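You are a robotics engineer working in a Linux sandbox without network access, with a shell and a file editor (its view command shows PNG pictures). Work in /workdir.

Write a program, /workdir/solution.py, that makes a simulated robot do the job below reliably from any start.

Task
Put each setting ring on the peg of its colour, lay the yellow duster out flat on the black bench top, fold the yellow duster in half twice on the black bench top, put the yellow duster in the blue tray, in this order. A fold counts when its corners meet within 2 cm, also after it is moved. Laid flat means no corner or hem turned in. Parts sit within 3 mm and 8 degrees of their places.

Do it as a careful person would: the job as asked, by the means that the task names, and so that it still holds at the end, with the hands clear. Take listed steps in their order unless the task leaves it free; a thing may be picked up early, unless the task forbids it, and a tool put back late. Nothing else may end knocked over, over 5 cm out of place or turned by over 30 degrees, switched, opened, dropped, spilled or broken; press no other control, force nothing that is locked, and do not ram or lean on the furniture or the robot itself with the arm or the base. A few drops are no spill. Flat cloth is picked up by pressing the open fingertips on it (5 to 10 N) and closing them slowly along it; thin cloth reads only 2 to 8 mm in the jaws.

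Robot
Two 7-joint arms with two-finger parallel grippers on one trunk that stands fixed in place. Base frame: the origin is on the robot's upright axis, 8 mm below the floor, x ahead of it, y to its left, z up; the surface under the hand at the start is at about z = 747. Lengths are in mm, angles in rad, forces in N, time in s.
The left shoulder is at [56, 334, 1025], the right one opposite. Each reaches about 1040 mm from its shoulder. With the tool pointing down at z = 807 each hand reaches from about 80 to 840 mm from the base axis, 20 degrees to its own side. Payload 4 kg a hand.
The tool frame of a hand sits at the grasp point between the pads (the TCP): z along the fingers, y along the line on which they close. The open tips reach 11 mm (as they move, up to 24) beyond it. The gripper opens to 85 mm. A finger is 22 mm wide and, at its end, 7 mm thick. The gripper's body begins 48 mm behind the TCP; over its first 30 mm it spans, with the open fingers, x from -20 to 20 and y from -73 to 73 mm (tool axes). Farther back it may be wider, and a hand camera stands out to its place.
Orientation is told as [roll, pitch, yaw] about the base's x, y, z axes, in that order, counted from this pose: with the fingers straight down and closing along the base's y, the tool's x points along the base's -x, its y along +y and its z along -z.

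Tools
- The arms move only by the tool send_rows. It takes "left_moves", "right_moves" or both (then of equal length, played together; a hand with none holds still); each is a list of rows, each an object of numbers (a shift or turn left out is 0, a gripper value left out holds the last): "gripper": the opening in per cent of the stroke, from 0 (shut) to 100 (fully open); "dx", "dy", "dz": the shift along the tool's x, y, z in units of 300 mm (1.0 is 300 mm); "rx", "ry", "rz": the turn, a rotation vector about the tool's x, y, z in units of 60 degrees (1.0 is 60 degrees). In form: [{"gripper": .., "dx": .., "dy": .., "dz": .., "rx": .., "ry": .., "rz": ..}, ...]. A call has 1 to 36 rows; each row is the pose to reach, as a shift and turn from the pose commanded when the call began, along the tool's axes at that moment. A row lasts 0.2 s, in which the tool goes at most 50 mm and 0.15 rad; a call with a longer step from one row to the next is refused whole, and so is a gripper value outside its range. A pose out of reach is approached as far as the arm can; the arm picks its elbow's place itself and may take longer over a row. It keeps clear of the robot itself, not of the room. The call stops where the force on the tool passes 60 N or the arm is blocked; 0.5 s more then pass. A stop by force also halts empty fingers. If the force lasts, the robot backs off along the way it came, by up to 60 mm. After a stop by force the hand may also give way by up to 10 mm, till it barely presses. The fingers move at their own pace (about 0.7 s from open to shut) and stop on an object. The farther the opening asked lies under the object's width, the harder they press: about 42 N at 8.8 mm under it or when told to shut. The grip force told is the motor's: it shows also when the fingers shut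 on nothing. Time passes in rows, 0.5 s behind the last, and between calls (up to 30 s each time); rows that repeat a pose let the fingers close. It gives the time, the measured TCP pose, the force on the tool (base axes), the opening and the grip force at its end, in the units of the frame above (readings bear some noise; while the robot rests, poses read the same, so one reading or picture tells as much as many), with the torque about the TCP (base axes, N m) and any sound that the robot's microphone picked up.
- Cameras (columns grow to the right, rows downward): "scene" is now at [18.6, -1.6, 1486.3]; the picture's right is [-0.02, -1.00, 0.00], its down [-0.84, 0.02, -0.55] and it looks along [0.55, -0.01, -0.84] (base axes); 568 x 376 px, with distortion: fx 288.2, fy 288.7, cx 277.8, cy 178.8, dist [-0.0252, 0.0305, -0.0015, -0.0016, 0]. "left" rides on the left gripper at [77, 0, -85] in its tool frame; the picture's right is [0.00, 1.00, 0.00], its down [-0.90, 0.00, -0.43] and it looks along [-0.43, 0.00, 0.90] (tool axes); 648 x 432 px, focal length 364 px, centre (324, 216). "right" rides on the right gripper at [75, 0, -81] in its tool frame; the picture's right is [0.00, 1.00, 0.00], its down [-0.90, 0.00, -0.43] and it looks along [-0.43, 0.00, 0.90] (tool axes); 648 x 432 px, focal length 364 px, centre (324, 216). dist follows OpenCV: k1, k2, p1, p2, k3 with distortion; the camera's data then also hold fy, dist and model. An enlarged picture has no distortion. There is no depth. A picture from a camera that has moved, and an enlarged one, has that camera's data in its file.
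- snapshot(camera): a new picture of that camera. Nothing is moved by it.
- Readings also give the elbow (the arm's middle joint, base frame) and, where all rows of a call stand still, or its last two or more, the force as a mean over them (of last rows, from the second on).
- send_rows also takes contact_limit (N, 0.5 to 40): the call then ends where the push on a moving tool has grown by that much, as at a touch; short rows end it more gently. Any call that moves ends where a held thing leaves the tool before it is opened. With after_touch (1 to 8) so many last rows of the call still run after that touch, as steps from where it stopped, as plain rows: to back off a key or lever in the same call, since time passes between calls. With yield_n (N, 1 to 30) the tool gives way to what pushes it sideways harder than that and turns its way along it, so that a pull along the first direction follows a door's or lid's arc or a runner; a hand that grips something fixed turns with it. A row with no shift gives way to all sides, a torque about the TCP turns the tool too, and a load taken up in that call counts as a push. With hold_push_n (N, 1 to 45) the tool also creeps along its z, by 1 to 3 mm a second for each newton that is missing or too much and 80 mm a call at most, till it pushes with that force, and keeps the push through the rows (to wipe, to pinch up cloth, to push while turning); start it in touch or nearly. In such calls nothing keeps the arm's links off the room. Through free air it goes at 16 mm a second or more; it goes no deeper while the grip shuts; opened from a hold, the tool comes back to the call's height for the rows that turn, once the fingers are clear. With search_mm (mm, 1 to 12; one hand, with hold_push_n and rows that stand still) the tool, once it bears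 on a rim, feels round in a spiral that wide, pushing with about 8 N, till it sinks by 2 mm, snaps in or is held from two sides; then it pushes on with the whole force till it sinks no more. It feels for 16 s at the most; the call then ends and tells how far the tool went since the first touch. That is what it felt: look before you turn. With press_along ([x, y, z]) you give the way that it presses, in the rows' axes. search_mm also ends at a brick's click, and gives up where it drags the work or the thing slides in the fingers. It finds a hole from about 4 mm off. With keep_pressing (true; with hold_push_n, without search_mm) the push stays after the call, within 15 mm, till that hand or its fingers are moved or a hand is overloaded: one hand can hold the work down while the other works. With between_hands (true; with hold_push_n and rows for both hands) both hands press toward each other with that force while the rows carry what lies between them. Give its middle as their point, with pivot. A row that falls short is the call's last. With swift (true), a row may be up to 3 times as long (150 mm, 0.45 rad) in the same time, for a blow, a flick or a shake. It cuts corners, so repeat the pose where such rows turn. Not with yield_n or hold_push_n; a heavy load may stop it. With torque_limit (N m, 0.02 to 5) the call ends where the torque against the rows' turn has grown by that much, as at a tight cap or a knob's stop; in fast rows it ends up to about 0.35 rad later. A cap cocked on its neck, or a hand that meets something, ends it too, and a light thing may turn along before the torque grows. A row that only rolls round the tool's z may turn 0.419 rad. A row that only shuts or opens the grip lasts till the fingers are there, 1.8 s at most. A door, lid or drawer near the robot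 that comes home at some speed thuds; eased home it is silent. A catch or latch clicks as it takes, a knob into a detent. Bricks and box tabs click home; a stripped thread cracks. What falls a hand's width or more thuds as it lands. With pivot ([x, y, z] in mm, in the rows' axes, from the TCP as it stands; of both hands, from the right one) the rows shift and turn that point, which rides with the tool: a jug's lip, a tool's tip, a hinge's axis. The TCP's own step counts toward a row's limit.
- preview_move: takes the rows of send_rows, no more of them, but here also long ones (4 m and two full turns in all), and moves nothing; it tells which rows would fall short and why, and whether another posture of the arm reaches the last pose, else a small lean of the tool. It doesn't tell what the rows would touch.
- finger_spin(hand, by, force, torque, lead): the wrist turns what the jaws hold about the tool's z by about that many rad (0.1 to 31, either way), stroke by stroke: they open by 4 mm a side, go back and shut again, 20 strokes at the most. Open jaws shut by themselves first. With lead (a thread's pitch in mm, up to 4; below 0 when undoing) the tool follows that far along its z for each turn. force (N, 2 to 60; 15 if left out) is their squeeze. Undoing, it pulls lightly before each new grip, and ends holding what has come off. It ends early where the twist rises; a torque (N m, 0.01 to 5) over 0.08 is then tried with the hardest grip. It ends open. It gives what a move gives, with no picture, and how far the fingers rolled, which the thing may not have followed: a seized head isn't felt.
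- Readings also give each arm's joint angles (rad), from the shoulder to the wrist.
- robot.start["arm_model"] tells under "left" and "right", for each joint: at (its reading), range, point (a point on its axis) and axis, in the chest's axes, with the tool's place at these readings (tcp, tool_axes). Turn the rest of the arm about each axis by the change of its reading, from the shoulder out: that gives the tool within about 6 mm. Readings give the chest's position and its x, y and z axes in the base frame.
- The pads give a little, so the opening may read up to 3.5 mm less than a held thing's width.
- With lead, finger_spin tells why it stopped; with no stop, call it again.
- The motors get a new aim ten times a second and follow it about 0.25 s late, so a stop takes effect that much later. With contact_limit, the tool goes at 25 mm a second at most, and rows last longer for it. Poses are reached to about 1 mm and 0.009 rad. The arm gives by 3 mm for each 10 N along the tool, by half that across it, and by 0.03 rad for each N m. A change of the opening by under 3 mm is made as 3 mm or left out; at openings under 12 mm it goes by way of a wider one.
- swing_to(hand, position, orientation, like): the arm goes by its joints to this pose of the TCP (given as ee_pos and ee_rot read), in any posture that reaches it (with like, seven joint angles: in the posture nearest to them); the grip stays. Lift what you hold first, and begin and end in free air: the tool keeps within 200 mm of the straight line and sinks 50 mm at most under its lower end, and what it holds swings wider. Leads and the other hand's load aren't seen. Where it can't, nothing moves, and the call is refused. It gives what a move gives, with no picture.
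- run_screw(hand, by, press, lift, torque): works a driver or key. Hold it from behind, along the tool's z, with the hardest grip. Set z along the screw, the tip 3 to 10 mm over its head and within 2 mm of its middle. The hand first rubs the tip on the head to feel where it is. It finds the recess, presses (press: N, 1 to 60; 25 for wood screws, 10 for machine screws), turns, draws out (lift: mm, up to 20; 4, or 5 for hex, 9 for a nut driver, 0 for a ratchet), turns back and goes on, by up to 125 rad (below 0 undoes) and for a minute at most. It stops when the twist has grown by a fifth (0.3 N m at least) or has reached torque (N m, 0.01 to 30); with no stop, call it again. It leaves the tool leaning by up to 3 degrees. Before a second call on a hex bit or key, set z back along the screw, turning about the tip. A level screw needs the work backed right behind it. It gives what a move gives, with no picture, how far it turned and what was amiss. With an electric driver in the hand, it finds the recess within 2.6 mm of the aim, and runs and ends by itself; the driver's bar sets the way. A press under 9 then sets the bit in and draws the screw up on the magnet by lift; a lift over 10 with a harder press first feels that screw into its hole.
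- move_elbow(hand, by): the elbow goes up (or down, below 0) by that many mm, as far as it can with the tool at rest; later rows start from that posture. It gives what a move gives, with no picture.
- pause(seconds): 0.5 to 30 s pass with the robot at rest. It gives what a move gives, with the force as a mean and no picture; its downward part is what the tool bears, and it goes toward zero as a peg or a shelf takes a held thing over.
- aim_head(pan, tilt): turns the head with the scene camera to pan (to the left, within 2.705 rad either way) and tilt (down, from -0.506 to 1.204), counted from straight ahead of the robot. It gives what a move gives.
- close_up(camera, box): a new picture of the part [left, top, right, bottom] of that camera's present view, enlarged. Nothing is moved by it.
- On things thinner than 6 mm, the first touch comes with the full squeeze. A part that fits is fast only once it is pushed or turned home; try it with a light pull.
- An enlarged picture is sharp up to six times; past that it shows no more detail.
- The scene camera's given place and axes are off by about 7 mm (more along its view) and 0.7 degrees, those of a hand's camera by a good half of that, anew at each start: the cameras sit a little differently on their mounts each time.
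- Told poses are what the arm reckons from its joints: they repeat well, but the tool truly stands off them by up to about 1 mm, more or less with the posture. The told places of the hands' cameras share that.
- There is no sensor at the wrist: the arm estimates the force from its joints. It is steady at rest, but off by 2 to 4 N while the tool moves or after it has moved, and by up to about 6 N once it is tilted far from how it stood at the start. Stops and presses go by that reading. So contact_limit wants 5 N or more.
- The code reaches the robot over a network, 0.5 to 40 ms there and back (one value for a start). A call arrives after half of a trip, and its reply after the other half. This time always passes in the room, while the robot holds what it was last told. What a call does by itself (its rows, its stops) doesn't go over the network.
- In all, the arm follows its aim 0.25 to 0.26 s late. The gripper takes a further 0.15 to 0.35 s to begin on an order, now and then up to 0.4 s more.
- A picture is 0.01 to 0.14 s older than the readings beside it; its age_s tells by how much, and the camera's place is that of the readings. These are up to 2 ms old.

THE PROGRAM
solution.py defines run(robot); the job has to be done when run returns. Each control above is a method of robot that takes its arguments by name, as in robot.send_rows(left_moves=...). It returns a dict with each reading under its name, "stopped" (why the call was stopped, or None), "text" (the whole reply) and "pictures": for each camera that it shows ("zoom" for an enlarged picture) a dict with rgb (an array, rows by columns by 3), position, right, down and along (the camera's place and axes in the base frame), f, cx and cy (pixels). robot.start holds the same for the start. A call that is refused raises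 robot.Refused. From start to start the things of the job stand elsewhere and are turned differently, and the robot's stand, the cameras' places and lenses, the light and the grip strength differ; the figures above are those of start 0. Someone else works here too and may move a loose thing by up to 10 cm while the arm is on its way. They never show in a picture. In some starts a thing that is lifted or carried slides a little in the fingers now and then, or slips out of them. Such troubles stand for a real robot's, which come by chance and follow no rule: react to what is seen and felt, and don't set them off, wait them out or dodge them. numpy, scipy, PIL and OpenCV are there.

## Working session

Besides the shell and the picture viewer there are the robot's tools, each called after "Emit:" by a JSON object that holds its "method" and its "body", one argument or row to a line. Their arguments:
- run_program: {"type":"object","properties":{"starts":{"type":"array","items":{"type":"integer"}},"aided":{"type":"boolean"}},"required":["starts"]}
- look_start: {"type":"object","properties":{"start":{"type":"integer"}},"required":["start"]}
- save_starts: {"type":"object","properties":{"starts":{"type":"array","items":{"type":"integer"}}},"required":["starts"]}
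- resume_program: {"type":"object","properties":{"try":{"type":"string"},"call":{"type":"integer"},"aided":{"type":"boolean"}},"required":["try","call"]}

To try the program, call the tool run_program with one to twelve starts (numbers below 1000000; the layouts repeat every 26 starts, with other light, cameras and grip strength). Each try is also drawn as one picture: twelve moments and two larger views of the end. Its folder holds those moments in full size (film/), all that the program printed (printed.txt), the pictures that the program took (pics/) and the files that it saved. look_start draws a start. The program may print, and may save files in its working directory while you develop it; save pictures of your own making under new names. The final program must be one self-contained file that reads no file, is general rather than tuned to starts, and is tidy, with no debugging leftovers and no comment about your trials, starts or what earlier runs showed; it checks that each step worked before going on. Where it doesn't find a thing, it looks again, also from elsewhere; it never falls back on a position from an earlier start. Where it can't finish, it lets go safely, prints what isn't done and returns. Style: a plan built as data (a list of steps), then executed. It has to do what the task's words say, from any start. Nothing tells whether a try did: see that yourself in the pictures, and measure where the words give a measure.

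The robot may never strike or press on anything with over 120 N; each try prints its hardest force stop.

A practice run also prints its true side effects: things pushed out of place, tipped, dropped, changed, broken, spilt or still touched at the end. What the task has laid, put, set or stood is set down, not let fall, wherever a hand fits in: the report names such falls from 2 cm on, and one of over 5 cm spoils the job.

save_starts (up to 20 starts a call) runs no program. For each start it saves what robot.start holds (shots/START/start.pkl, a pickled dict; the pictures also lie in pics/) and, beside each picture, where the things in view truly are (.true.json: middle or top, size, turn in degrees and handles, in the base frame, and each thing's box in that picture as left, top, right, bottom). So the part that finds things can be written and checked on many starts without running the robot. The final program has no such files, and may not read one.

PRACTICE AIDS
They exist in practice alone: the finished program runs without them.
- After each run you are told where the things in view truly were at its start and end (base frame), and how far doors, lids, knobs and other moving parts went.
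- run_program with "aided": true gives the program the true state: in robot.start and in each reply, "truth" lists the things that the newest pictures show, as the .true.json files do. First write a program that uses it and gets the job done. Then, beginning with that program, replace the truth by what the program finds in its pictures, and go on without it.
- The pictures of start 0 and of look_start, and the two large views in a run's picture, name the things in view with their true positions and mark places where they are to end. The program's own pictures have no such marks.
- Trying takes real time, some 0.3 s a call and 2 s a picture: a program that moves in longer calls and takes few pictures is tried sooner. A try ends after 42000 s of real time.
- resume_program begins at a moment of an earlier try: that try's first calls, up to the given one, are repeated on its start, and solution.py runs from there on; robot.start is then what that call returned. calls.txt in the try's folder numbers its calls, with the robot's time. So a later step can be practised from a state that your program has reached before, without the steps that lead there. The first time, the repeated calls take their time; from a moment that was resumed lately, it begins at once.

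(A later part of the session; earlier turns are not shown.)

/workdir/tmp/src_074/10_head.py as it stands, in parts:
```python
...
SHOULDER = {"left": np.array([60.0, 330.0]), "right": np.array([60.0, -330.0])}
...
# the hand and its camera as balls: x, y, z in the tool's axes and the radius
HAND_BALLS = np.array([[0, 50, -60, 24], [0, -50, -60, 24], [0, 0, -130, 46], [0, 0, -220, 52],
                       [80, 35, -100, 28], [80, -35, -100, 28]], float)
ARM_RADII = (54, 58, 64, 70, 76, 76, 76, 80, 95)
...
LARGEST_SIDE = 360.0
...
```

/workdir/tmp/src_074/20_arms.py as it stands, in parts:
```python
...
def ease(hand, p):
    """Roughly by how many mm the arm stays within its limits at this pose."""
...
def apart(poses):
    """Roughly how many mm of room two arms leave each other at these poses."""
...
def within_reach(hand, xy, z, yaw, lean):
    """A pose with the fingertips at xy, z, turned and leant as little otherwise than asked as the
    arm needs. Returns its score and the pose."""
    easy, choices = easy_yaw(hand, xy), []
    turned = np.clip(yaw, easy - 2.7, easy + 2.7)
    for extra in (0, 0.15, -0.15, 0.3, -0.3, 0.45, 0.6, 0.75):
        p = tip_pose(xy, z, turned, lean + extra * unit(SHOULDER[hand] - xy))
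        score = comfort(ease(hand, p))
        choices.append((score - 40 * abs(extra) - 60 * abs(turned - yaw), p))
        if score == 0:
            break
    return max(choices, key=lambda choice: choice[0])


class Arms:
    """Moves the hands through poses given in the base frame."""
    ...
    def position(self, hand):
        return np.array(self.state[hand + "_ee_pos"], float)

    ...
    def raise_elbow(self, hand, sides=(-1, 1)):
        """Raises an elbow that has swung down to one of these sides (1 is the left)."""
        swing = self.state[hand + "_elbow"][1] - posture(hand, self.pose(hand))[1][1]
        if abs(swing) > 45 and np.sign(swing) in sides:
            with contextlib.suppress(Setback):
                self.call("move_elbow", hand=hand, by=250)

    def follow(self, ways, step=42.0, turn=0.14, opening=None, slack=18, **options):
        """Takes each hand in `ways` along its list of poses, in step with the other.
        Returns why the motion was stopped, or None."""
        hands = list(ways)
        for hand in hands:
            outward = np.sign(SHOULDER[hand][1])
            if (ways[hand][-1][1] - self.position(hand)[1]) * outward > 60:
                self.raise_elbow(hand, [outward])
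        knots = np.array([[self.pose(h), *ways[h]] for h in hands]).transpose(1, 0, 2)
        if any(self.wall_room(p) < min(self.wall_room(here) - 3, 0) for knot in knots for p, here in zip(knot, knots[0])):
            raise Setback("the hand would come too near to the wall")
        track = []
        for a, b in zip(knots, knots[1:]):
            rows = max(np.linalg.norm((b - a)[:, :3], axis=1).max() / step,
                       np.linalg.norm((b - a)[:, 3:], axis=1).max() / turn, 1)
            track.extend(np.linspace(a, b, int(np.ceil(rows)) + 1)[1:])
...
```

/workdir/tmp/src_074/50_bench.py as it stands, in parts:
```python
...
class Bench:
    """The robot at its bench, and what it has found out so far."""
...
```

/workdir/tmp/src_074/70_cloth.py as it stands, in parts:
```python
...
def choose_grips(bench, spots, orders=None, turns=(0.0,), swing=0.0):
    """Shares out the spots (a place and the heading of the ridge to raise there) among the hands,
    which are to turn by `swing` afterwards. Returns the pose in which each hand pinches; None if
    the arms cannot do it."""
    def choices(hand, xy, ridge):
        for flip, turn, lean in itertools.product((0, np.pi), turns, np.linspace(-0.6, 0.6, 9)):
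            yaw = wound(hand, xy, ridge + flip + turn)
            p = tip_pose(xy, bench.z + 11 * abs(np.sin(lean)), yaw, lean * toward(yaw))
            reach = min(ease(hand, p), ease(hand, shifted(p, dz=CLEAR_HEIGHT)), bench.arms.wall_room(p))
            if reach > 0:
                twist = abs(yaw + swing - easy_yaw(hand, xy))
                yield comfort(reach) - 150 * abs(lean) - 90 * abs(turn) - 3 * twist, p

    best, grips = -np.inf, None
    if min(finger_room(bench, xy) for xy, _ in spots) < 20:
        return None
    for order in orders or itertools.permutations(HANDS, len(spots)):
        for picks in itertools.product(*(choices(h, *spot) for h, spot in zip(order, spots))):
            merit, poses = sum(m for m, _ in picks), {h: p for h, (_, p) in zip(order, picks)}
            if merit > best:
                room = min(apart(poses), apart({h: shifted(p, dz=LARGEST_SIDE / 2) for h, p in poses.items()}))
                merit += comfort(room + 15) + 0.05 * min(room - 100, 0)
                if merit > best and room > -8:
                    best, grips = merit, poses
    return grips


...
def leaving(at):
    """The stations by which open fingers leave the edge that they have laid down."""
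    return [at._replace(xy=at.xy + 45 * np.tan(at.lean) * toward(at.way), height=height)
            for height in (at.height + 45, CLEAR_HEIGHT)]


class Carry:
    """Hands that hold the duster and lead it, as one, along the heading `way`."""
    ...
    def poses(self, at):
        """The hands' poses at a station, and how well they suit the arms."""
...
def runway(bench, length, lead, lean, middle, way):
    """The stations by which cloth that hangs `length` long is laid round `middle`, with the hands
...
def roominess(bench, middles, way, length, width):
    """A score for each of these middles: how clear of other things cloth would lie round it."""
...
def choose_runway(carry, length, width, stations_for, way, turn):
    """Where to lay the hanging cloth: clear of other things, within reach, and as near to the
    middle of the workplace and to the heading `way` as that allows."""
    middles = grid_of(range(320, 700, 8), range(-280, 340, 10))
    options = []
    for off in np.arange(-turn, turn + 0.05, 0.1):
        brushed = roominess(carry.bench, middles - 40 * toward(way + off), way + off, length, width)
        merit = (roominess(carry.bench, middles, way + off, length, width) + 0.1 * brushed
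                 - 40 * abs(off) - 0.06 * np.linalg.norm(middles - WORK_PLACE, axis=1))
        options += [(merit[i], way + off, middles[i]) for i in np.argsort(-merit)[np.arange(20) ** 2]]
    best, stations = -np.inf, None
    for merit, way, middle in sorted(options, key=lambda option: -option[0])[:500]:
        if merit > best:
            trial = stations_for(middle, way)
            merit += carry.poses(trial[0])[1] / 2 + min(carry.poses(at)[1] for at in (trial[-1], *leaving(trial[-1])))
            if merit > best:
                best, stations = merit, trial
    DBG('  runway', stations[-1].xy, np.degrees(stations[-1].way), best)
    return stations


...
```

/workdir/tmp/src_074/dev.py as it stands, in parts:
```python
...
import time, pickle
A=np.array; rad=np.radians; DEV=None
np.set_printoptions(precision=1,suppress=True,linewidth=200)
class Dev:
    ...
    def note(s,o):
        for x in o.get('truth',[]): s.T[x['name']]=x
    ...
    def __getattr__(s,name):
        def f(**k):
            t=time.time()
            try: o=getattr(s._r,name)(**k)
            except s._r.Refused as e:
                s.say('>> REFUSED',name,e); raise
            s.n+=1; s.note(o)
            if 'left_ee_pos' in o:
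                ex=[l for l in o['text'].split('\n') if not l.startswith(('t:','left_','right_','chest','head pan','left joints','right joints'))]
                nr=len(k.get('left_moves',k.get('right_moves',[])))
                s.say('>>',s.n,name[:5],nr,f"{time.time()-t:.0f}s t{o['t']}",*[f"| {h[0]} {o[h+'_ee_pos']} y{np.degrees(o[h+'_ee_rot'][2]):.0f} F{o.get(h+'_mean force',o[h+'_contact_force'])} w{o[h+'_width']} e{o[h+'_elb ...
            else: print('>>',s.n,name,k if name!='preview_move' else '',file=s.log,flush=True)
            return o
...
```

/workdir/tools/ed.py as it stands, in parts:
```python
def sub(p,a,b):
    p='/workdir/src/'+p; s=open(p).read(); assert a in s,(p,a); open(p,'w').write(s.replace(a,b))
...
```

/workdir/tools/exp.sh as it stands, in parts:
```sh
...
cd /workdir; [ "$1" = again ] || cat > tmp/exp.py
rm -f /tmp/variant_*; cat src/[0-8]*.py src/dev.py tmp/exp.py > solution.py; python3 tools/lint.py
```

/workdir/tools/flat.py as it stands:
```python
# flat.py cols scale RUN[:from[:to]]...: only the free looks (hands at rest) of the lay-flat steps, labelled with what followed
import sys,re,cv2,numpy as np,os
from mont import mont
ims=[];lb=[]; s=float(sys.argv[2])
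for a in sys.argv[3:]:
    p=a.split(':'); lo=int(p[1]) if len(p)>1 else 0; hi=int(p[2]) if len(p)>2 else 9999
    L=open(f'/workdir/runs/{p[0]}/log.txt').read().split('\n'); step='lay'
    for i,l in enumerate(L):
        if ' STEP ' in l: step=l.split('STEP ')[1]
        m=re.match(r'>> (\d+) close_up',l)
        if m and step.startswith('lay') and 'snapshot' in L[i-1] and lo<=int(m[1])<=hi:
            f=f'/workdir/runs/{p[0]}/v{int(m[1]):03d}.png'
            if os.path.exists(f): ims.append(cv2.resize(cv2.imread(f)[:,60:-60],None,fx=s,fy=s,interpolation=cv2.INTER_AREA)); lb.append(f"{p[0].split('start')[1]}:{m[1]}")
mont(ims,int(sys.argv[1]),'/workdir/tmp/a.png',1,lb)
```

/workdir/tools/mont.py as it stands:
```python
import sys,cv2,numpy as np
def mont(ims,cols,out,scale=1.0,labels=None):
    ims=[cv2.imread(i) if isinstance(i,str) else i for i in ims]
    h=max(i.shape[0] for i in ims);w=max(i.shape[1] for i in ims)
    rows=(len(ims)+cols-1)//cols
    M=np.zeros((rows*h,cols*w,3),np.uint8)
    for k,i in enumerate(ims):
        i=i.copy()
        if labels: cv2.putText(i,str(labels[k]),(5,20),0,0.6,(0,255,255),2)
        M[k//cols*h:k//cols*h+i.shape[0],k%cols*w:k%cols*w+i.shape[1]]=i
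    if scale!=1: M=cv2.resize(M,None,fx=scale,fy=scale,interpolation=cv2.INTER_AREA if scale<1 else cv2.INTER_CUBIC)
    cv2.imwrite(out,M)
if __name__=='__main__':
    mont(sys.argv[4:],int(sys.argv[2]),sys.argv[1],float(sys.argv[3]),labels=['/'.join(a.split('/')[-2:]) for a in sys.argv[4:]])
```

```bash
cd /workdir && export PYTHONPATH=$PYTHONPATH:tools && ls runs/074_start67 | head -20; ls runs/074_start67/*.png | head; python3 tools/flat.py 4 0.6 074_start67:100:230; python3 - <<'X'
import base64,pickle,numpy as np
d=pickle.loads(base64.b64decode(open('runs/074_start67/state104.txt').read()))
np.set_printoptions(precision=0,suppress=True)
print(d['outlines']['stand'],d['outlines']['tray'],d['front'],d['edges'])
X
```

```text
calls.txt
film
film.png
log.txt
pics
printed.txt
shapes.pkl
solution.py
state104.txt
state1076.txt
state1078.txt
state1092.txt
state1106.txt
state1324.txt
state1524.txt
state1737.txt
state234.txt
state243.txt
state445.txt
state664.txt
runs/074_start67/film.png
runs/074_start67/v029.png
runs/074_start67/v1010.png
runs/074_start67/v1013.png
runs/074_start67/v1019.png
runs/074_start67/v1030.png
runs/074_start67/v1033.png
runs/074_start67/v1039.png
runs/074_start67/v1051.png
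runs/074_start67/v1054.png
[[780. 234.]
 [726. 267.]
 [613.  81.]
 [668.  48.]] [[ 593. -541.]
 [ 847. -531.]
 [ 837. -277.]
 [ 583. -287.]] (array([293.,   0.]), array([ 1., -0.])) [(array([293.,   0.]), array([ 1., -0.])), (array([327., 532.]), array([-0., -1.])), (array([ 252., -644.]), array([0., 1.]))]
```

View /workdir/tmp/a.png

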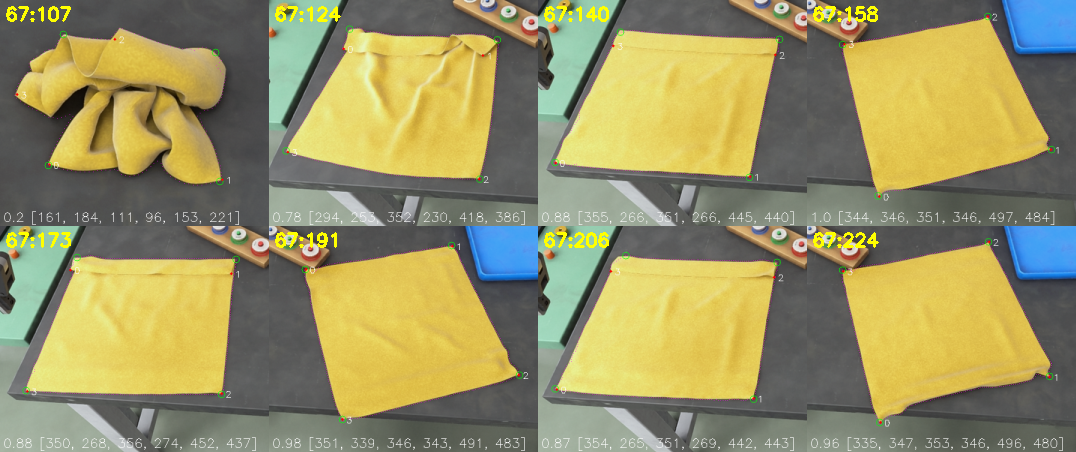

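```bash
cd /workdir && cat > tmp/off.py <<'X'
import glob,base64,pickle,types,numpy as np
src=''.join(open(f).read() for f in sorted(glob.glob('/workdir/src/[0-8]*.py')))
exec(src)
np.set_printoptions(precision=1,suppress=True,linewidth=200)
def DBG(*a): pass
def fake(statefile):
    d=pickle.loads(base64.b64decode(open(statefile).read()))
    b=Bench.__new__(Bench); d.pop('errors'); b.__dict__.update(d); b.arms=Arms.__new__(Arms); p,n=b.edges[-1]; b.arms.wall=p-30*n,n; b.misses=0
    return b
def fake_carry(b,way,span=326,yaws=None):
    c=Carry.__new__(Carry); c.bench=b; c.arms=b.arms; c.way=way; s=np.sign(np.cos(way))
    c.aside={'left':s*span/2,'right':-s*span/2}; c.yaws=yaws; c.splay=c.toe=0.0; return c
X
cat > tmp/t8.py <<'X'
exec(open('/workdir/tmp/off.py').read())
b=fake('runs/074_start67/state104.txt')
for yl,yr in ((270,270),(90,90),(270,90),(90,270)):
    c=fake_carry(b,np.pi,yaws={'left':np.radians(yl)-np.pi,'right':np.radians(yr)-np.pi})
    for m in ((478,330),(478,345)):
        st=runway(b,LARGEST_SIDE-24,LARGEST_SIDE/2-34,-0.3,np.array(m,float),np.pi)
        print(yl,yr,m,roominess(b,np.array([m],float),np.pi,352,352))
        for at in st+leaving(st[-1]):
            P,mm=c.poses(at); print('   ',at.xy,round(at.height),round(mm),[(round(ease(h,p)),np.degrees(p[3:])) for h,p in P.items()],round(apart(P)))
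X
python3 tmp/t8.py
```

```text
270 270 (478, 330) [-99.3]
    [780. 330.] 358 -559 [(35, array([270. , -24.7,  -9.5])), (-70, array([270. , -18.2, -24.4]))] 198
    [597. 330.] 262 -30 [(52, array([270. ,   9. ,  -2.5])), (59, array([270. ,  -8. , -23.4]))] 222
    [365.6 330. ] 43 0 [(82, array([270. ,  17.2,  -0. ])), (84, array([270. ,  17.2,  -0. ]))] 176
    [332. 330.] 14 0 [(71, array([270. ,  17.2,  -0. ])), (107, array([270. ,  17.2,  -0. ]))] 176
    [345.9 330. ] 59 0 [(85, array([270. ,  17.2,  -0. ])), (94, array([270. ,  17.2,  -0. ]))] 176
    [345.9 330. ] 115 0 [(101, array([270. ,  17.2,  -0. ])), (84, array([270. ,  17.2,  -0. ]))] 176
270 270 (478, 345) [-105.2]
    [780. 345.] 358 -601 [(32, array([270. , -24.5, -10.3])), (-77, array([270. , -17.8, -24.9]))] 196
    [597. 345.] 262 -30 [(48, array([270. ,   9. ,  -2.7])), (50, array([270. ,  -7.7, -23.7]))] 220
    [365.6 345. ] 43 0 [(73, array([270. ,  17.2,  -0. ])), (72, array([270. ,  17.2,  -0. ]))] 176
    [332. 345.] 14 0 [(62, array([270. ,  17.2,  -0. ])), (95, array([270. ,  17.2,  -0. ]))] 176
    [345.9 345. ] 59 0 [(77, array([270. ,  17.2,  -0. ])), (82, array([270. ,  17.2,  -0. ]))] 176
    [345.9 345. ] 115 0 [(93, array([270. ,  17.2,  -0. ])), (73, array([270. ,  17.2,  -0. ]))] 176
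90 90 (478, 330) [-99.3]
    [780. 330.] 358 -559 [(35, array([ 90. , -24.7,  -9.5])), (-70, array([ 90. , -18.2, -24.4]))] 209
    [597. 330.] 262 -30 [(52, array([90. ,  9. , -2.5])), (59, array([ 90. ,  -8. , -23.4]))] 226
    [365.6 330. ] 43 0 [(82, array([90. , 17.2, -0. ])), (74, array([90. , 17.2, -0. ]))] 176
    [332. 330.] 14 0 [(71, array([90. , 17.2, -0. ])), (67, array([90. , 17.2, -0. ]))] 176
    [345.9 330. ] 59 0 [(85, array([90. , 17.2, -0. ])), (70, array([90. , 17.2, -0. ]))] 176
    [345.9 330. ] 115 0 [(101, array([90. , 17.2, -0. ])), (70, array([90. , 17.2, -0. ]))] 176
90 90 (478, 345) [-105.2]
    [780. 345.] 358 -601 [(32, array([ 90. , -24.5, -10.3])), (-77, array([ 90. , -17.8, -24.9]))] 208
    [597. 345.] 262 -30 [(48, array([90. ,  9. , -2.7])), (50, array([ 90. ,  -7.7, -23.7]))] 226
    [365.6 345. ] 43 0 [(73, array([90. , 17.2, -0. ])), (72, array([90. , 17.2, -0. ]))] 176
    [332. 345.] 14 0 [(62, array([90. , 17.2, -0. ])), (65, array([90. , 17.2, -0. ]))] 176
    [345.9 345. ] 59 0 [(77, array([90. , 17.2, -0. ])), (68, array([90. , 17.2, -0. ]))] 176
    [345.9 345. ] 115 0 [(93, array([90. , 17.2, -0. ])), (68, array([90. , 17.2, -0. ]))] 176
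270 90 (478, 330) [-99.3]
    [780. 330.] 358 -559 [(35, array([270. , -24.7,  -9.5])), (-70, array([ 90. , -18.2, -24.4]))] 266
    [597. 330.] 262 -30 [(52, array([270. ,   9. ,  -2.5])), (59, array([ 90. ,  -8. , -23.4]))] 273
    [365.6 330. ] 43 0 [(82, array([270. ,  17.2,  -0. ])), (74, array([90. , 17.2, -0. ]))] 207
    [332. 330.] 14 0 [(71, array([270. ,  17.2,  -0. ])), (67, array([90. , 17.2, -0. ]))] 210
    [345.9 330. ] 59 0 [(85, array([270. ,  17.2,  -0. ])), (70, array([90. , 17.2, -0. ]))] 206
    [345.9 330. ] 115 0 [(101, array([270. ,  17.2,  -0. ])), (70, array([90. , 17.2, -0. ]))] 202
270 90 (478, 345) [-105.2]
    [780. 345.] 358 -601 [(32, array([270. , -24.5, -10.3])), (-77, array([ 90. , -17.8, -24.9]))] 264
    [597. 345.] 262 -30 [(48, array([270. ,   9. ,  -2.7])), (50, array([ 90. ,  -7.7, -23.7]))] 268
    [365.6 345. ] 43 0 [(73, array([270. ,  17.2,  -0. ])), (72, array([90. , 17.2, -0. ]))] 206
    [332. 345.] 14 0 [(62, array([270. ,  17.2,  -0. ])), (65, array([90. , 17.2, -0. ]))] 208
    [345.9 345. ] 59 0 [(77, array([270. ,  17.2,  -0. ])), (68, array([90. , 17.2, -0. ]))] 205
    [345.9 345. ] 115 0 [(93, array([270. ,  17.2,  -0. ])), (68, array([90. , 17.2, -0. ]))] 195
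90 270 (478, 330) [-99.3]
    [780. 330.] 358 -559 [(35, array([ 90. , -24.7,  -9.5])), (-70, array([270. , -18.2, -24.4]))] 153
    [597. 330.] 262 -30 [(52, array([90. ,  9. , -2.5])), (59, array([270. ,  -8. , -23.4]))] 163
    [365.6 330. ] 43 0 [(82, array([90. , 17.2, -0. ])), (84, array([270. ,  17.2,  -0. ]))] 110
    [332. 330.] 14 0 [(71, array([90. , 17.2, -0. ])), (107, array([270. ,  17.2,  -0. ]))] 110
    [345.9 330. ] 59 0 [(85, array([90. , 17.2, -0. ])), (94, array([270. ,  17.2,  -0. ]))] 110
    [345.9 330. ] 115 0 [(101, array([90. , 17.2, -0. ])), (84, array([270. ,  17.2,  -0. ]))] 110
90 270 (478, 345) [-105.2]
    [780. 345.] 358 -601 [(32, array([ 90. , -24.5, -10.3])), (-77, array([270. , -17.8, -24.9]))] 153
    [597. 345.] 262 -30 [(48, array([90. ,  9. , -2.7])), (50, array([270. ,  -7.7, -23.7]))] 164
    [365.6 345. ] 43 0 [(73, array([90. , 17.2, -0. ])), (72, array([270. ,  17.2,  -0. ]))] 110
    [332. 345.] 14 0 [(62, array([90. , 17.2, -0. ])), (95, array([270. ,  17.2,  -0. ]))] 110
    [345.9 345. ] 59 0 [(77, array([90. , 17.2, -0. ])), (82, array([270. ,  17.2,  -0. ]))] 110
    [345.9 345. ] 115 0 [(93, array([90. , 17.2, -0. ])), (73, array([270. ,  17.2,  -0. ]))] 110
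```

```bash
cd /workdir && export PYTHONPATH=$PYTHONPATH:tools && grep -n "SETBACK" runs/074_start27/log.txt runs/074_start58/log.txt | cut -c1-200; python3 - <<'X'
import re
for s in (27,58):
    L=open(f'/workdir/runs/074_start{s}/log.txt').read().split('\n')
    i=[k for k,l in enumerate(L) if 'met something' in l][0]
    print(s); print('\n'.join(l[:260] for l in L[i-32:i+1]))
X
```

```text
runs/074_start27/log.txt:275:#189 SETBACK the corners of the second fold do not meet
runs/074_start27/log.txt:306:#207 SETBACK the left hand fell short of its pose
runs/074_start27/log.txt:327:#222 SETBACK the fingers met something above the cloth
runs/074_start27/log.txt:343:#231 SETBACK the fingers did not catch the cloth
runs/074_start27/log.txt:355:#237 SETBACK the fingers met something above the cloth
runs/074_start27/log.txt:368:#244 SETBACK the fingers met something above the cloth
runs/074_start27/log.txt:381:#251 SETBACK the fingers met something above the cloth
runs/074_start27/log.txt:396:#260 SETBACK the fingers met something above the cloth
runs/074_start27/log.txt:410:#268 SETBACK the fingers met something above the cloth
runs/074_start27/log.txt:425:#277 SETBACK the fingers met something above the cloth
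runs/074_start27/log.txt:440:#286 SETBACK the fingers met something above the cloth
runs/074_start58/log.txt:260:#181 SETBACK the corners of the second fold do not meet
runs/074_start58/log.txt:277:#191 SETBACK the duster slipped out of the fingers
runs/074_start58/log.txt:293:#201 SETBACK the fingers met something above the cloth
runs/074_start58/log.txt:305:#207 SETBACK the fingers met something above the cloth
runs/074_start58/log.txt:317:#213 SETBACK the fingers met something above the cloth
runs/074_start58/log.txt:329:#219 SETBACK the fingers met something above the cloth
runs/074_start58/log.txt:341:#225 SETBACK the fingers met something above the cloth
runs/074_start58/log.txt:395:#259 SETBACK stopped in row 3 (right hand): the held thing left the tool; the commanded pose is now the measured one
runs/074_start58/log.txt:451:#295 SETBACK the fingers did not catch the cloth
runs/074_start58/log.txt:543:#354 SETBACK the duster slipped out of the fingers
runs/074_start58/log.txt:559:#364 SETBACK the fingers met something above the cloth
27
>> 201 send_ 36 45s t407.4 | l [529.1, 366.1, 791.1] y-92 F[-0.5, -1.9, -2.7] w3.6 e463 j-2.0 | r [522.9, 201.5, 788.2] y-92 F[2.1, -1.5, -1.0] w3.6 e-77 j0.5
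>> 202 send_ 1 5s t408.2 | l [549.2, 363.0, 777.2] y-93 F[0.5, -4.2, 1.2] w3.6 e463 j-2.0 | r [540.7, 203.3, 776.1] y-92 F[1.4, 0.0, 0.8] w3.6 e-74 j0.6
>> 203 close_up {'camera': 'scene', 'box': [44, 154, 304, 326]}
#203 TRUE 0.31 [16, 20, 294, 293, 14, 280] [[547, 366, 743], [535, 362, 753], [548, 378, 751], [255, 345, 757]]
#203   hem 177.71 215.81 22.63 66.88 6.48
>> 204 send_ 36 44s t416.2 | l [195.5, 380.1, 1011.0] y-63 F[1.4, -1.7, 0.4] w3.6 e583 j-2.5 | r [189.5, 215.4, 1012.1] y-121 F[-0.3, 0.6, 2.4] w3.2 e-149 j-0.4
>> 205 send_ 16 21s t419.9 | l [549.2, 365.7, 776.6] y-64 F[0.3, -3.7, 0.8] w3.6 e552 j-2.7 | r [539.7, 201.8, 775.6] y-121 F[-0.4, 0.1, -1.8] w3.2 e-87 j0.1
>> 206 close_up {'camera': 'scene', 'box': [44, 154, 304, 326]}
#206 TRUE 0.3 [15, 20, 280, 281, 13, 272] [[545, 365, 742], [537, 356, 752], [542, 376, 749], [267, 320, 755]]
#206   hem 177.71 228.6 27.87 60.52 5.11
>> 207 send_ 36 27s t425.1 | l [523.0, 86.9, 1131.0] y-78 F[0.3, -3.3, -1.3] w3.6 e342 j-2.8 | r [519.0, -79.7, 1140.6] y-102 F[-0.3, 1.0, -0.8] w3.2 e-278 j0.7 left hand out of reach, approached as far as the arm can: row 16 (row 16: joint 1 at its end (1 is 
#207 SETBACK the left hand fell short of its pose
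>> 208 send_ 31 7s t426.6 | l [438.6, 40.9, 1133.5] y-81 F[-0.3, -8.4, -2.1] w3.6 e340 j-3.0 | r [413.6, -131.7, 1138.8] y-101 F[4.4, 7.7, 0.6] w3.2 e-326 j0.8 left hand out of reach, approached as far as the arm can: row 5 (row 5: joint 1 at its end (1 is at 
>> 209 send_ 27 6s t427.7 | l [419.2, 34.4, 1133.2] y-82 F[1.6, -2.5, -2.7] w3.6 e338 j-2.9 | r [375.3, -156.2, 1139.1] y-102 F[-0.8, 2.0, -0.2] w0.0 e-334 j0.8 left hand out of reach, approached as far as the arm can: row 2 (row 2: joint 1 at its end (1 is at
>> 210 send_ 12 14s t431.2 | r [329.6, -399.5, 1030.0] y180 F[-0.5, 0.7, 0.6] w34.1 e-329 j0.3
>> 211 send_ 28 3s t431.9 | l [418.4, 33.4, 1133.0] y-82 F[1.5, -0.8, -2.3] w3.6 e337 j-2.9 left hand out of reach, approached as far as the arm can: row 1 (row 1: joint 1 at its end (1 is at the shoulder); short by 23.0 mm and 0.017 rad)
>> 212 send_ 36 29s t439.7 | l [418.9, 33.1, 955.5] y-82 F[1.7, -2.9, -0.2] w3.6 e350 j-3.0
>> 213 send_ 36 14s t443.2 | l [419.1, 34.6, 891.2] y-82 F[0.8, -3.4, -0.3] w3.6 e341 j-3.1 left hand out of reach, approached as far as the arm can: row 15 (row 15: joint 1, 7 at its end (1 is at the shoulder); short by 6.0 mm and 0.0 rad)
>> 214 send_ 1 5s t444.3 | l [419.1, 34.6, 891.2] y-82 F[0.82, -3.37, -0.29] w28.9 e341 j-3.1
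>> 215 move_ 0 2s t445.1 | l [419.1, 34.6, 891.2] y-82 F[0.9, -3.4, -0.3] w28.9 e341 j-3.1 left hand out of reach, approached as far as the arm can: row 1
>> 216 send_ 15 2s t448.6 | l [330.8, 400.1, 1029.8] y-180 F[0.2, -3.1, -0.9] w28.9 e668 j-1.1
>> 217 swing 0 3s t454.3 | l [329.9, 399.9, 1030.0] y-180 F[1.7, -4.6, 0.1] w28.9 e336 j0.2
#217 STEP lay the duster out flat
>> 218 snapshot {'camera': 'scene'}
>> 219 close_up {'camera': 'scene', 'box': [223, 183, 343, 262]}
#219 TRUE 0.17 [31, 18, 42, 31, 17, 60] [[380, 72, 739], [350, 61, 739], [364, 71, 747], [400, 94, 749]]
#219   hem 180.0 118.11 28.4 40.03 24.94
#219   grips ('left', [380.9,  53.4], [273.8,   0. ,  -0. ]) ('right', [386. , -23.5], [93.8,  0.6, -8.6]) 8.09
>> 220 send_ 15 3s t458.7 | l [381.3, 57.3, 812.3] y-86 F[-0.8, 6.0, -1.3] w37.6 e159 j-2.1 | r [387.2, -31.0, 813.6] y94 F[0.3, -12.2, 0.7] w38.0 e-205 j-2.0
>> 221 send_ 11 7s t460.8 | l [381.3, 57.5, 793.4] y-86 F[2.1, -3.8, -1.8] w37.6 e162 j-2.2 | r [386.8, -31.1, 794.4] y94 F[-1.7, 1.8, -1.6] w38.0 e-198 j-1.9 stopped in row 6 (left hand): the force on the tool changed by as much as was asked (hand on the othe
>> 222 close_up {'camera': 'scene', 'box': [181, 162, 373, 289]}
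#222   strayed 0.0
#222 SETBACK the fingers met something above the cloth
58
#181 STEP lay the duster out flat
>> 182 snapshot {'camera': 'scene'}
>> 183 close_up {'camera': 'scene', 'box': [202, 166, 318, 243]}
#183 TRUE 0.27 [7, 32, 14, 28, 35, 23] [[377, 164, 746], [381, 158, 748], [361, 133, 753], [375, 136, 753]]
#183   hem 180.0 203.04 12.98 24.06 19.96
#183   grips ('left', [408.8, 151.3], [263.2,  -0. ,  -0. ]) ('right', [388.6, -17.5], [263.2,  -0. ,  -0. ]) 27.12
>> 184 send_ 14 2s t329.1 | l [409.0, 150.5, 818.7] y-97 F[-0.3, 1.2, 0.4] w38.5 e239 j-1.9 | r [388.3, -16.9, 817.3] y-97 F[-1.6, 0.7, 0.5] w38.5 e-197 j0.5
>> 185 send_ 11 4s t331.8 | l [408.9, 152.0, 771.7] y-97 F[0.2, 2.3, 1.2] w38.5 e221 j-1.9 | r [387.8, -18.1, 771.7] y-97 F[-0.5, 0.5, -1.2] w38.5 e-179 j0.4
>> 186 close_up {'camera': 'scene', 'box': [179, 155, 342, 263]}
#186   strayed 0.0
>> 187 send_ 3 9s t333.8 | l [409.3, 151.6, 770.5] y-97 F[-0.27, 2.97, 5.76] w38.9 e221 j-1.9 | r [389.1, -17.1, 769.9] y-97 F[-1.45, -1.64, 6.33] w38.5 e-177 j0.4
>> 188 send_ 6 53s t340.9 | l [410.5, 150.5, 772.0] y-97 F[0.95, 2.08, 7.72] w3.2 e221 j-1.9 | r [390.3, -16.6, 771.4] y-97 F[-1.08, -0.64, 7.59] w6.1 e-179 j0.4
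#188   pinch [3.2, 6.1]
>> 189 send_ 4 12s t342.2 | l [408.9, 151.4, 835.5] y-97 F[-0.7, 2.1, -1.8] w2.5 e240 j-1.9 | r [389.1, -16.9, 833.5] y-97 F[-1.5, -1.2, -1.7] w4.7 e-205 j0.5
>> 190 send_ 13 27s t345.3 | l [519.7, 83.8, 1148.7] y-90 F[-0.5, -0.3, -1.5] w2.5 e227 j-2.0 | r [520.1, -83.8, 1147.8] y-90 F[0.1, -1.3, -2.4] w4.7 e-261 j1.0
>> 191 send_ 26 13s t347.1 | l [518.4, 94.8, 1148.4] y-90 F[-0.2, 1.6, -1.2] w0.0 e234 j-2.0 | r [519.9, -93.4, 1148.7] y-90 F[-0.2, -0.5, -0.4] w4.7 e-269 j1.0 stopped in row 6 (right hand): the force on the tool changed by as much as was asked; the commanded
#191 SETBACK the duster slipped out of the fingers
>> 192 send_ 14 26s t351.1 | l [329.3, 399.8, 1032.4] y-180 F[-0.5, 1.0, 0.1] w33.8 e335 j0.2
>> 193 send_ 29 38s t357.4 | r [570.4, 20.2, 804.0] y-90 F[-1.5, -0.4, -0.7] w4.7 e-182 j0.8
>> 194 send_ 1 6s t358.7 | r [570.4, 20.0, 802.9] y-90 F[-1.46, -0.61, -0.33] w33.8 e-182 j0.8
>> 195 move_ 0 3s t359.8 | r [570.5, 20.1, 803.0] y-90 F[-1.3, -0.4, -0.2] w33.8 e-162 j0.9 right hand out of reach, approached as far as the arm can: row 1
>> 196 send_ 16 3s t363.7 | r [329.9, -399.9, 1030.8] y-180 F[-1.1, -0.3, 0.3] w33.8 e-336 j0.2
#196 STEP lay the duster out flat
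>> 197 snapshot {'camera': 'scene'}
>> 198 close_up {'camera': 'scene', 'box': [214, 154, 309, 217]}
#198 TRUE 0.16 [23, 34, 80, 66, 38, 75] [[448, 64, 746], [432, 56, 761], [459, 39, 773], [471, 119, 776]]
#198   hem 180.0 174.98 25.72 32.32 16.44
#198   grips ('left', [530.7, 130.1], [235. ,   9.8,  14.1]) ('right', [475.2,  50.6], [235.,  -0.,  -0.]) 2.45
>> 199 send_ 15 3s t367.8 | l [537.9, 143.2, 818.9] y-125 F[0.4, 12.7, -1.7] w38.2 e256 j-0.9 | r [478.2, 45.4, 817.6] y-126 F[-0.6, -9.7, 0.0] w38.2 e-153 j0.1
>> 200 send_ 10 2s t369.1 | l [537.9, 143.5, 807.1] y-125 F[-1.8, 0.7, 0.0] w38.2 e256 j-0.9 | r [478.8, 45.3, 807.0] y-126 F[-0.7, -0.8, 1.4] w38.2 e-150 j0.1 stopped in row 4 (right hand): the force on the tool changed by as much as was asked (hand on the ot
>> 201 close_up {'camera': 'scene', 'box': [189, 141, 330, 235]}
#201   strayed 0.0
#201 SETBACK the fingers met something above the cloth
```

```bash
cd /workdir && grep -h "hand on the\|on the other" runs/07[34]_*/log.txt | sed 's/.*stopped/stopped/' | cut -c1-220 | sort | uniq -c | sort -rn | head; for r in runs/07[34]_* runs/065_*; do awk -v r=$r '/  grips/{g=$0} /on the ot/{print r, g}' $r/log.txt; done | cut -c1-200 | head -40; echo; grep -h "  grips" runs/07[34]_*/log.txt runs/065_*/log.txt| awk '$NF<20' | cut -c1-200 | head -50
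```

```text
      6 stopped in row 4 (right hand): the force on the tool changed by as much as was asked (hand on the other arm); the commanded pose now lies on the row's line, as 
      2 stopped in row 6 (left hand): the force on the tool changed by as much as was asked (hand on the other arm); the commanded pose now lies on the row's line, as f
      2 stopped in row 5 (right hand): the force on the tool changed by as much as was asked (hand on the other arm); the commanded pose now lies on the row's line, as 
      2 stopped in row 5 (left hand): the force on the tool changed by as much as was asked (hand on the other arm); the commanded pose now lies on the row's line, as f
      2 stopped in row 4 (left hand): the force on the tool changed by as much as was asked (hand on the other arm); the commanded pose now lies on the row's line, as f
      1 stopped in row 11 (right hand): the force on the tool changed by as much as was asked (hand on the other arm); the commanded pose now lies on the row's line, as
runs/074_start27 #219   grips ('left', [380.9,  53.4], [273.8,   0. ,  -0. ]) ('right', [386. , -23.5], [93.8,  0.6, -8.6]) 8.09
runs/074_start27 #234   grips ('left', [377.2,  54.3], [267.,  -0.,  -0.]) ('right', [373.7, -14.6], [87. , -0.4, -8.6]) 0.09
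runs/074_start27 #241   grips ('left', [377.2,  54.3], [267. ,   0.4,   8.6]) ('right', [373.7, -14.6], [87.,  0.,  0.]) 0.09
runs/074_start27 #248   grips ('left', [377.2,  54.3], [267.,  -0.,  -0.]) ('right', [373.7, -14.6], [87. , -0.4, -8.6]) 0.09
runs/074_start27 #257   grips ('left', [377.5,  54.5], [267.7,  -0. ,  -0. ]) ('right', [374.7, -16.4], [87.7, -0.3, -8.6]) 2.09
runs/074_start27 #265   grips ('left', [377.2,  54.3], [267. ,   0.4,   8.6]) ('right', [373.7, -14.6], [87.,  0.,  0.]) 0.09
runs/074_start27 #274   grips ('left', [377.2,  54.3], [267.,  -0.,  -0.]) ('right', [373.7, -14.6], [87. , -0.4, -8.6]) 0.09
runs/074_start27 #283   grips ('left', [377.2,  54.3], [267.,  -0.,  -0.]) ('right', [373.7, -14.6], [87. , -0.4, -8.6]) 0.09
runs/074_start58 #198   grips ('left', [530.7, 130.1], [235. ,   9.8,  14.1]) ('right', [475.2,  50.6], [235.,  -0.,  -0.]) 2.45
runs/074_start58 #204   grips ('left', [531.5, 131. ], [234.5,  10. ,  14. ]) ('right', [474.5,  51.3], [234.5,  -0. ,  -0. ]) 3.28
runs/074_start58 #210   grips ('left', [530.7, 130.1], [235. ,   9.8,  14.1]) ('right', [475.2,  50.6], [235.,  -0.,  -0.]) 2.45
runs/074_start58 #216   grips ('left', [530.8, 130.1], [234.5,  10. ,  14. ]) ('right', [474.4,  51.2], [234.5,  -0. ,  -0. ]) 2.45
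runs/074_start58 #222   grips ('left', [530.7, 130.2], [235. ,   9.8,  14.1]) ('right', [475.1,  50.7], [235.,  -0.,  -0.]) 2.45
runs/074_start58 #228   grips ('left', [531.2, 130.5], [234.8,   9.9,  14. ]) ('right', [474.7,  50.5], [234.8,  -0. ,  -0. ]) 3.28
runs/074_start58 #361   grips ('left', [299.8,  76.6], [282.4,  -1.9,   8.4]) ('right', [315.1,   7.2], [102.4,  -0. ,   0. ]) 2.09

#183   grips ('left', [438.2,  88. ], [270.1,   0. ,  -0. ]) ('right', [438.4, -30. ], [90.1, -0. ,  0. ]) 9.96
#246   grips ('left', [446.8,  45.1], [276.3,   0. ,  -0. ]) ('right', [459.8, -73.6], [96.3, -0. ,  0. ]) 11.35
#124   grips ('left', [647.8,  48. ], [258.5,  -0. ,  -0. ]) ('right', [624.4, -66.7], [78.5,  0. ,  0. ]) 9.0
#226   grips ('left', [416.4, 116.1], [269.5,  -0. ,  -0. ]) ('right', [415.3,  -2.4], [89.5,  0. ,  0. ]) 10.56
#109   grips ('left', [701.5, -25.6], [101.3,  -3.4,  16.9]) ('right', [ 725.8, -147.2], [101.3,  -0. ,   0. ]) 17.75
#179   grips ('left', [439. ,  87.3], [270.2,   0. ,  -0. ]) ('right', [439.5, -31.4], [90.2, -0. ,  0. ]) 10.65
#151   grips ('left', [445.5, 128.3], [270.3,   0. ,  -0. ]) ('right', [446. ,  10.6], [90.3, -0. ,  0. ]) 9.74
#164   grips ('left', [377.4, 121.2], [101.8,  -0. ,   0. ]) ('right', [408.9, -29.6], [101.8,  -0. ,   0. ]) 13.18
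#187   grips ('left', [308.4, 106.9], [99.4, -0. ,  0. ]) ('right', [334.2, -50. ], [99.4, -0. ,  0. ]) 17.47
#324   grips ('left', [449.8, 128.4], [269.2,  -0. ,  -0. ]) ('right', [448.3,  11.9], [89.2,  0. ,  0. ]) 8.5
#337   grips ('left', [386.6, 130.9], [99.5, -0. ,  0. ]) ('right', [412.6, -23.9], [99.5, -0. ,  0. ]) 15.74
#494   grips ('left', [440.5,  96.3], [269.6,  -0. ,  -0. ]) ('right', [439.7, -21.9], [89.6,  0. ,  0. ]) 10.27
#191   grips ('left', [513.5,  16.4], [263.2,  -0. ,  -0. ]) ('right', [ 499.5, -100.8], [83.2,  0. ,  0. ]) 10.04
#200   grips ('left', [512. ,  16.2], [263.6,  -0. ,  -0. ]) ('right', [ 498.9, -100.7], [83.6,  0. ,  0. ]) 9.58
#209   grips ('left', [452.2, 117.7], [267.3,  -0. ,  -0. ]) ('right', [446.8,   2.9], [87.3,  0. ,  0. ]) 6.9
#160   grips ('left', [439.9, 294.7], [275.9,   0. ,  -0. ]) ('right', [452. , 178.2], [95.9, -0. ,  0. ]) 9.18
#178   grips ('left', [436.9, 293.9], [274.9,   0. ,  -0. ]) ('right', [447.1, 175.7], [94.9, -0. ,  0. ]) 10.68
#191   grips ('left', [363. , 138.5], [266.8,  -0. ,  -0. ]) ('right', [354. , -21.2], [266.8,  -0. ,  -0. ]) 18.33
#219   grips ('left', [380.9,  53.4], [273.8,   0. ,  -0. ]) ('right', [386. , -23.5], [93.8,  0.6, -8.6]) 8.09
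#225   grips ('left', [428. ,  74.3], [237.9,   9.1,  14.6]) ('right', [372.7, -13.8], [237.9,  -0. ,  -0. ]) 8.29
#234   grips ('left', [377.2,  54.3], [267.,  -0.,  -0.]) ('right', [373.7, -14.6], [87. , -0.4, -8.6]) 0.09
#241   grips ('left', [377.2,  54.3], [267. ,   0.4,   8.6]) ('right', [373.7, -14.6], [87.,  0.,  0.]) 0.09
#248   grips ('left', [377.2,  54.3], [267.,  -0.,  -0.]) ('right', [373.7, -14.6], [87. , -0.4, -8.6]) 0.09
#257   grips ('left', [377.5,  54.5], [267.7,  -0. ,  -0. ]) ('right', [374.7, -16.4], [87.7, -0.3, -8.6]) 2.09
#265   grips ('left', [377.2,  54.3], [267. ,   0.4,   8.6]) ('right', [373.7, -14.6], [87.,  0.,  0.]) 0.09
#274   grips ('left', [377.2,  54.3], [267.,  -0.,  -0.]) ('right', [373.7, -14.6], [87. , -0.4, -8.6]) 0.09
#283   grips ('left', [377.2,  54.3], [267.,  -0.,  -0.]) ('right', [373.7, -14.6], [87. , -0.4, -8.6]) 0.09
#182   grips ('left', [422.4, 117.9], [269.8,  -0. ,  -0. ]) ('right', [422. ,  -1.5], [89.8,  0. ,  0. ]) 11.42
#245   grips ('left', [473.1, 325.7], [270.1,   0. ,  -0. ]) ('right', [473.3, 208.7], [90.1, -0. ,  0. ]) 8.99
#167   grips ('left', [449. , 125.3], [281.7,   0. ,  -0. ]) ('right', [473.5,   7.3], [101.7,  -0. ,   0. ]) 12.59
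#105   grips ('left', [652.1,  12. ], [291.7,   0. ,  -0. ]) ('right', [695.4, -96.7], [111.7,  -0. ,   0. ]) 9.0
#205   grips ('left', [461.9, 134.6], [282.8,   0. ,  -0. ]) ('right', [488.8,  16.4], [102.8,  -0. ,   0. ]) 13.21
#108   grips ('left', [633.1, -36.2], [288.9,   0. ,  -0. ]) ('right', [ 671.3, -147.9], [108.9,  -0. ,   0. ]) 10.0
#154   grips ('left', [437.3, 106.4], [276.5,   0. ,  -0. ]) ('right', [450.9, -12.6], [96.5, -0. ,  0. ]) 11.68
#103   grips ('left', [593.6,  21. ], [280.,   0.,  -0.]) ('right', [613.3, -90.3], [100.,  -0.,   0.]) 5.0
#170   grips ('left', [430.1,  51.8], [275.5,   0. ,  -0. ]) ('right', [441. , -62.1], [95.5, -0. ,  0. ]) 6.38
#198   grips ('left', [530.7, 130.1], [235. ,   9.8,  14.1]) ('right', [475.2,  50.6], [235.,  -0.,  -0.]) 2.45
#204   grips ('left', [531.5, 131. ], [234.5,  10. ,  14. ]) ('right', [474.5,  51.3], [234.5,  -0. ,  -0. ]) 3.28
#210   grips ('left', [530.7, 130.1], [235. ,   9.8,  14.1]) ('right', [475.2,  50.6], [235.,  -0.,  -0.]) 2.45
#216   grips ('left', [530.8, 130.1], [234.5,  10. ,  14. ]) ('right', [474.4,  51.2], [234.5,  -0. ,  -0. ]) 2.45
#222   grips ('left', [530.7, 130.2], [235. ,   9.8,  14.1]) ('right', [475.1,  50.7], [235.,  -0.,  -0.]) 2.45
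#228   grips ('left', [531.2, 130.5], [234.8,   9.9,  14. ]) ('right', [474.7,  50.5], [234.8,  -0. ,  -0. ]) 3.28
#298   grips ('left', [464.4, 172.3], [235.6,  -0. ,  -0. ]) ('right', [374. ,  40.3], [235.6,  -0. ,  -0. ]) 18.33
#345   grips ('left', [321.9, 119.6], [84.6,  0. ,  0. ]) ('right', [ 300.1, -110.3], [264.6,  -0. ,  -0. ]) 15.0
#361   grips ('left', [299.8,  76.6], [282.4,  -1.9,   8.4]) ('right', [315.1,   7.2], [102.4,  -0. ,   0. ]) 2.09
#207   grips ('left', [443.7, -71.1], [270.7,   0. ,  -0. ]) ('right', [ 445.2, -192.1], [90.7, -0. ,  0. ]) 13.04
#284   grips ('left', [499.2, -56.1], [251.8,  -0. ,  -0. ]) ('right', [ 450.1, -205.2], [251.8,  -0. ,  -0. ]) 15.74
#450   grips ('left', [ 261. , -126.4], [112.3,  -0. ,   0. ]) ('right', [ 309.5, -244.8], [112.3,   3.3,  -8. ]) 10.69
#536   grips ('left', [283. ,  -7.4], [83.9,  0. ,  0. ]) ('right', [ 255.2, -266.9], [263.9,   1.8,  17.1]) 16.58
#617   grips ('left', [448. , -72.9], [269.9,  -0. ,  -0. ]) ('right', [ 447.8, -192.2], [89.9,  0. ,  0. ]) 11.3
```

```bash
cd /workdir && export PYTHONPATH=$PYTHONPATH:tools && python3 - <<'X'
from ed import *
sub('src/10_head.py',"""HAND_BALLS = np.array([[0, 50, -60, 24], [0, -50, -60, 24], [0, 0, -130, 46], [0, 0, -220, 52],
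                       [80, 35, -100, 28], [80, -35, -100, 28]], float)""","""HAND_BALLS = np.array([[0, 50, -60, 24], [0, -50, -60, 24], [0, 0, -105, 51], [0, 0, -160, 51],
                       [0, 0, -220, 52], [80, 35, -100, 28], [80, -35, -100, 28]], float)""")
sub('src/70_cloth.py',"if merit > best and room > -8:","if merit > best and room > 0:")
sub('src/20_arms.py',"(0, 0.15, -0.15, 0.3, -0.3, 0.45, 0.6, 0.75)","(0, 0.15, -0.15, 0.3, -0.3, 0.45, 0.6, 0.75, 0.9, 1.05)")
sub('src/70_cloth.py',"range(-280, 340, 10)","range(-280, 380, 10)")
sub('src/20_arms.py',"""            outward = np.sign(SHOULDER[hand][1])
            if (ways[hand][-1][1] - self.position(hand)[1]) * outward > 60:
                self.raise_elbow(hand, [outward])""","""            if max(abs(p[1] - self.position(hand)[1]) for p in ways[hand]) > 60:
                self.raise_elbow(hand, [np.sign(SHOULDER[hand][1])])""")
sub('src/dev.py',"            s.n+=1; s.note(o)\n","            s.n+=1; s.note(o)\n            if s.n>MOST: raise SystemExit('dev guard')\n")
sub('src/dev.py',"DEV=None","DEV=None; MOST=600")
X
python3 tools/folds.py 073 074 2>&1 | cut -c1-220 | head -90; cat tools/lay.py
```

```text
Traceback (most recent call last):
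  File "/workdir/tools/folds.py", line 7, in <module>
    for l in open(f'/workdir/runs/{run}/log.txt'):
             ~~~~^^^^^^^^^^^^^^^^^^^^^^^^^^^^^^^^
FileNotFoundError: [Errno 2] No such file or directory: '/workdir/runs/073/log.txt'
# offsets of layers 1..3 from the bottom layer: (toward spine, toward first crease), before F2 (mirrored), after F2, in the tray
import re,glob,sys,numpy as np
unit=lambda v:v/np.linalg.norm(v); left=lambda v:np.array([-v[1],v[0]]); tw=lambda a:np.array([np.cos(a),np.sin(a)])
fmt=lambda D:' '.join('%3d,%3d'%tuple(np.round(d)) for d in D)
R=[];RT=[]
for run in sorted(sum([glob.glob(f'/workdir/runs/{p}_*') for p in sys.argv[1:]],[])):
    import pickle; S={s['n']:s for s in pickle.load(open(run+'/shapes.pkl','rb'))}; order=None
    for part in open(run+'/log.txt').read().split(' STEP '):
        T=re.findall(r'#(\d+) TRUE \S+ \[.*?\] (.*)',part); w=re.findall(r'pinch (.*)',part); rw=re.findall(r'runway \[.*?\] (\S+)',part)
        CC=[np.array(S[int(t[0])]['truth']['own_corners'],float) for t in T]
        if part.startswith('fold the duster in half\n') and rw and len(CC)>1:
            f=re.findall(r'frame \[.*?\] \[(.*?)\]',part)[-1]; a=unit(np.array(f.split(),float)); C=CC[-2][:,:2]; bottom=(C-C.mean(0))@a>0
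        if part.startswith('fold the duster in half again') and rw and len(CC)>1:
            f=re.findall(r'frame \[.*?\] \[(.*?)\]',part)[-1]; a=unit(np.array(f.split(),float)); C=CC[-2][:,:2]; far=(C-C.mean(0))@a>0
            order=[np.flatnonzero((far==x)&(bottom==y))[0] for x,y in((0,0),(0,1),(1,1),(1,0))]
            P=C[order]@np.array([a,-left(a)]).T; pre=[(P[1]-P[0]),(P[2]-P[3])*[-1,1]]
            a=tw(np.radians(float(rw[0]))); D=CC[-1][order,:2]@np.array([a,-left(a)]).T; D=D[:3]-D[3]; sp=np.linalg.norm(CC[-1][:,None]-CC[-1],axis=2).max()
            print(f"\n{run[15:17]}/{run.split('start')[1]:>3} n{len(w)} {w[-1]:11} pre {fmt(pre)} | F2 {fmt(D)} ={sp:3.0f}",end='')
            if sp<24: R.append(D)
        if part.startswith('put the duster') and w and len(CC)>1 and order:
            o=S[int(T[-1][0])]['outline']; import cv2; bx=cv2.boxPoints(cv2.minAreaRect(np.float32(o))); d=bx.mean(0)-CC[-1][:,:2].mean(0); a=unit(d+left(d))
            E=CC[-1][order,:2]@np.array([a,-left(a)]).T; E=E[:3]-E[3]; s2=np.linalg.norm(CC[-1][:,None]-CC[-1],axis=2).max()
            print(f" | {w[-1]:6} T {fmt(E)} ={s2:3.0f}",end='')
            if sp<24 and run[14:17]>'066': RT.append(E-D)
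print('\nmean',fmt(np.mean(R,0)),'sd',fmt(np.std(R,0)),'| transfer adds',fmt(np.mean(RT,0)),'sd',fmt(np.std(RT,0)))Traceback (most recent call last):
  File "<stdin>", line 2, in <module>
  File "/workdir/tools/ed.py", line 2, in sub
    p='/workdir/src/'+p; s=open(p).read(); assert a in s,(p,a); open(p,'w').write(s.replace(a,b))
                           ~~~~^^^
FileNotFoundError: [Errno 2] No such file or directory: '/workdir/src/src/10_head.py'
```

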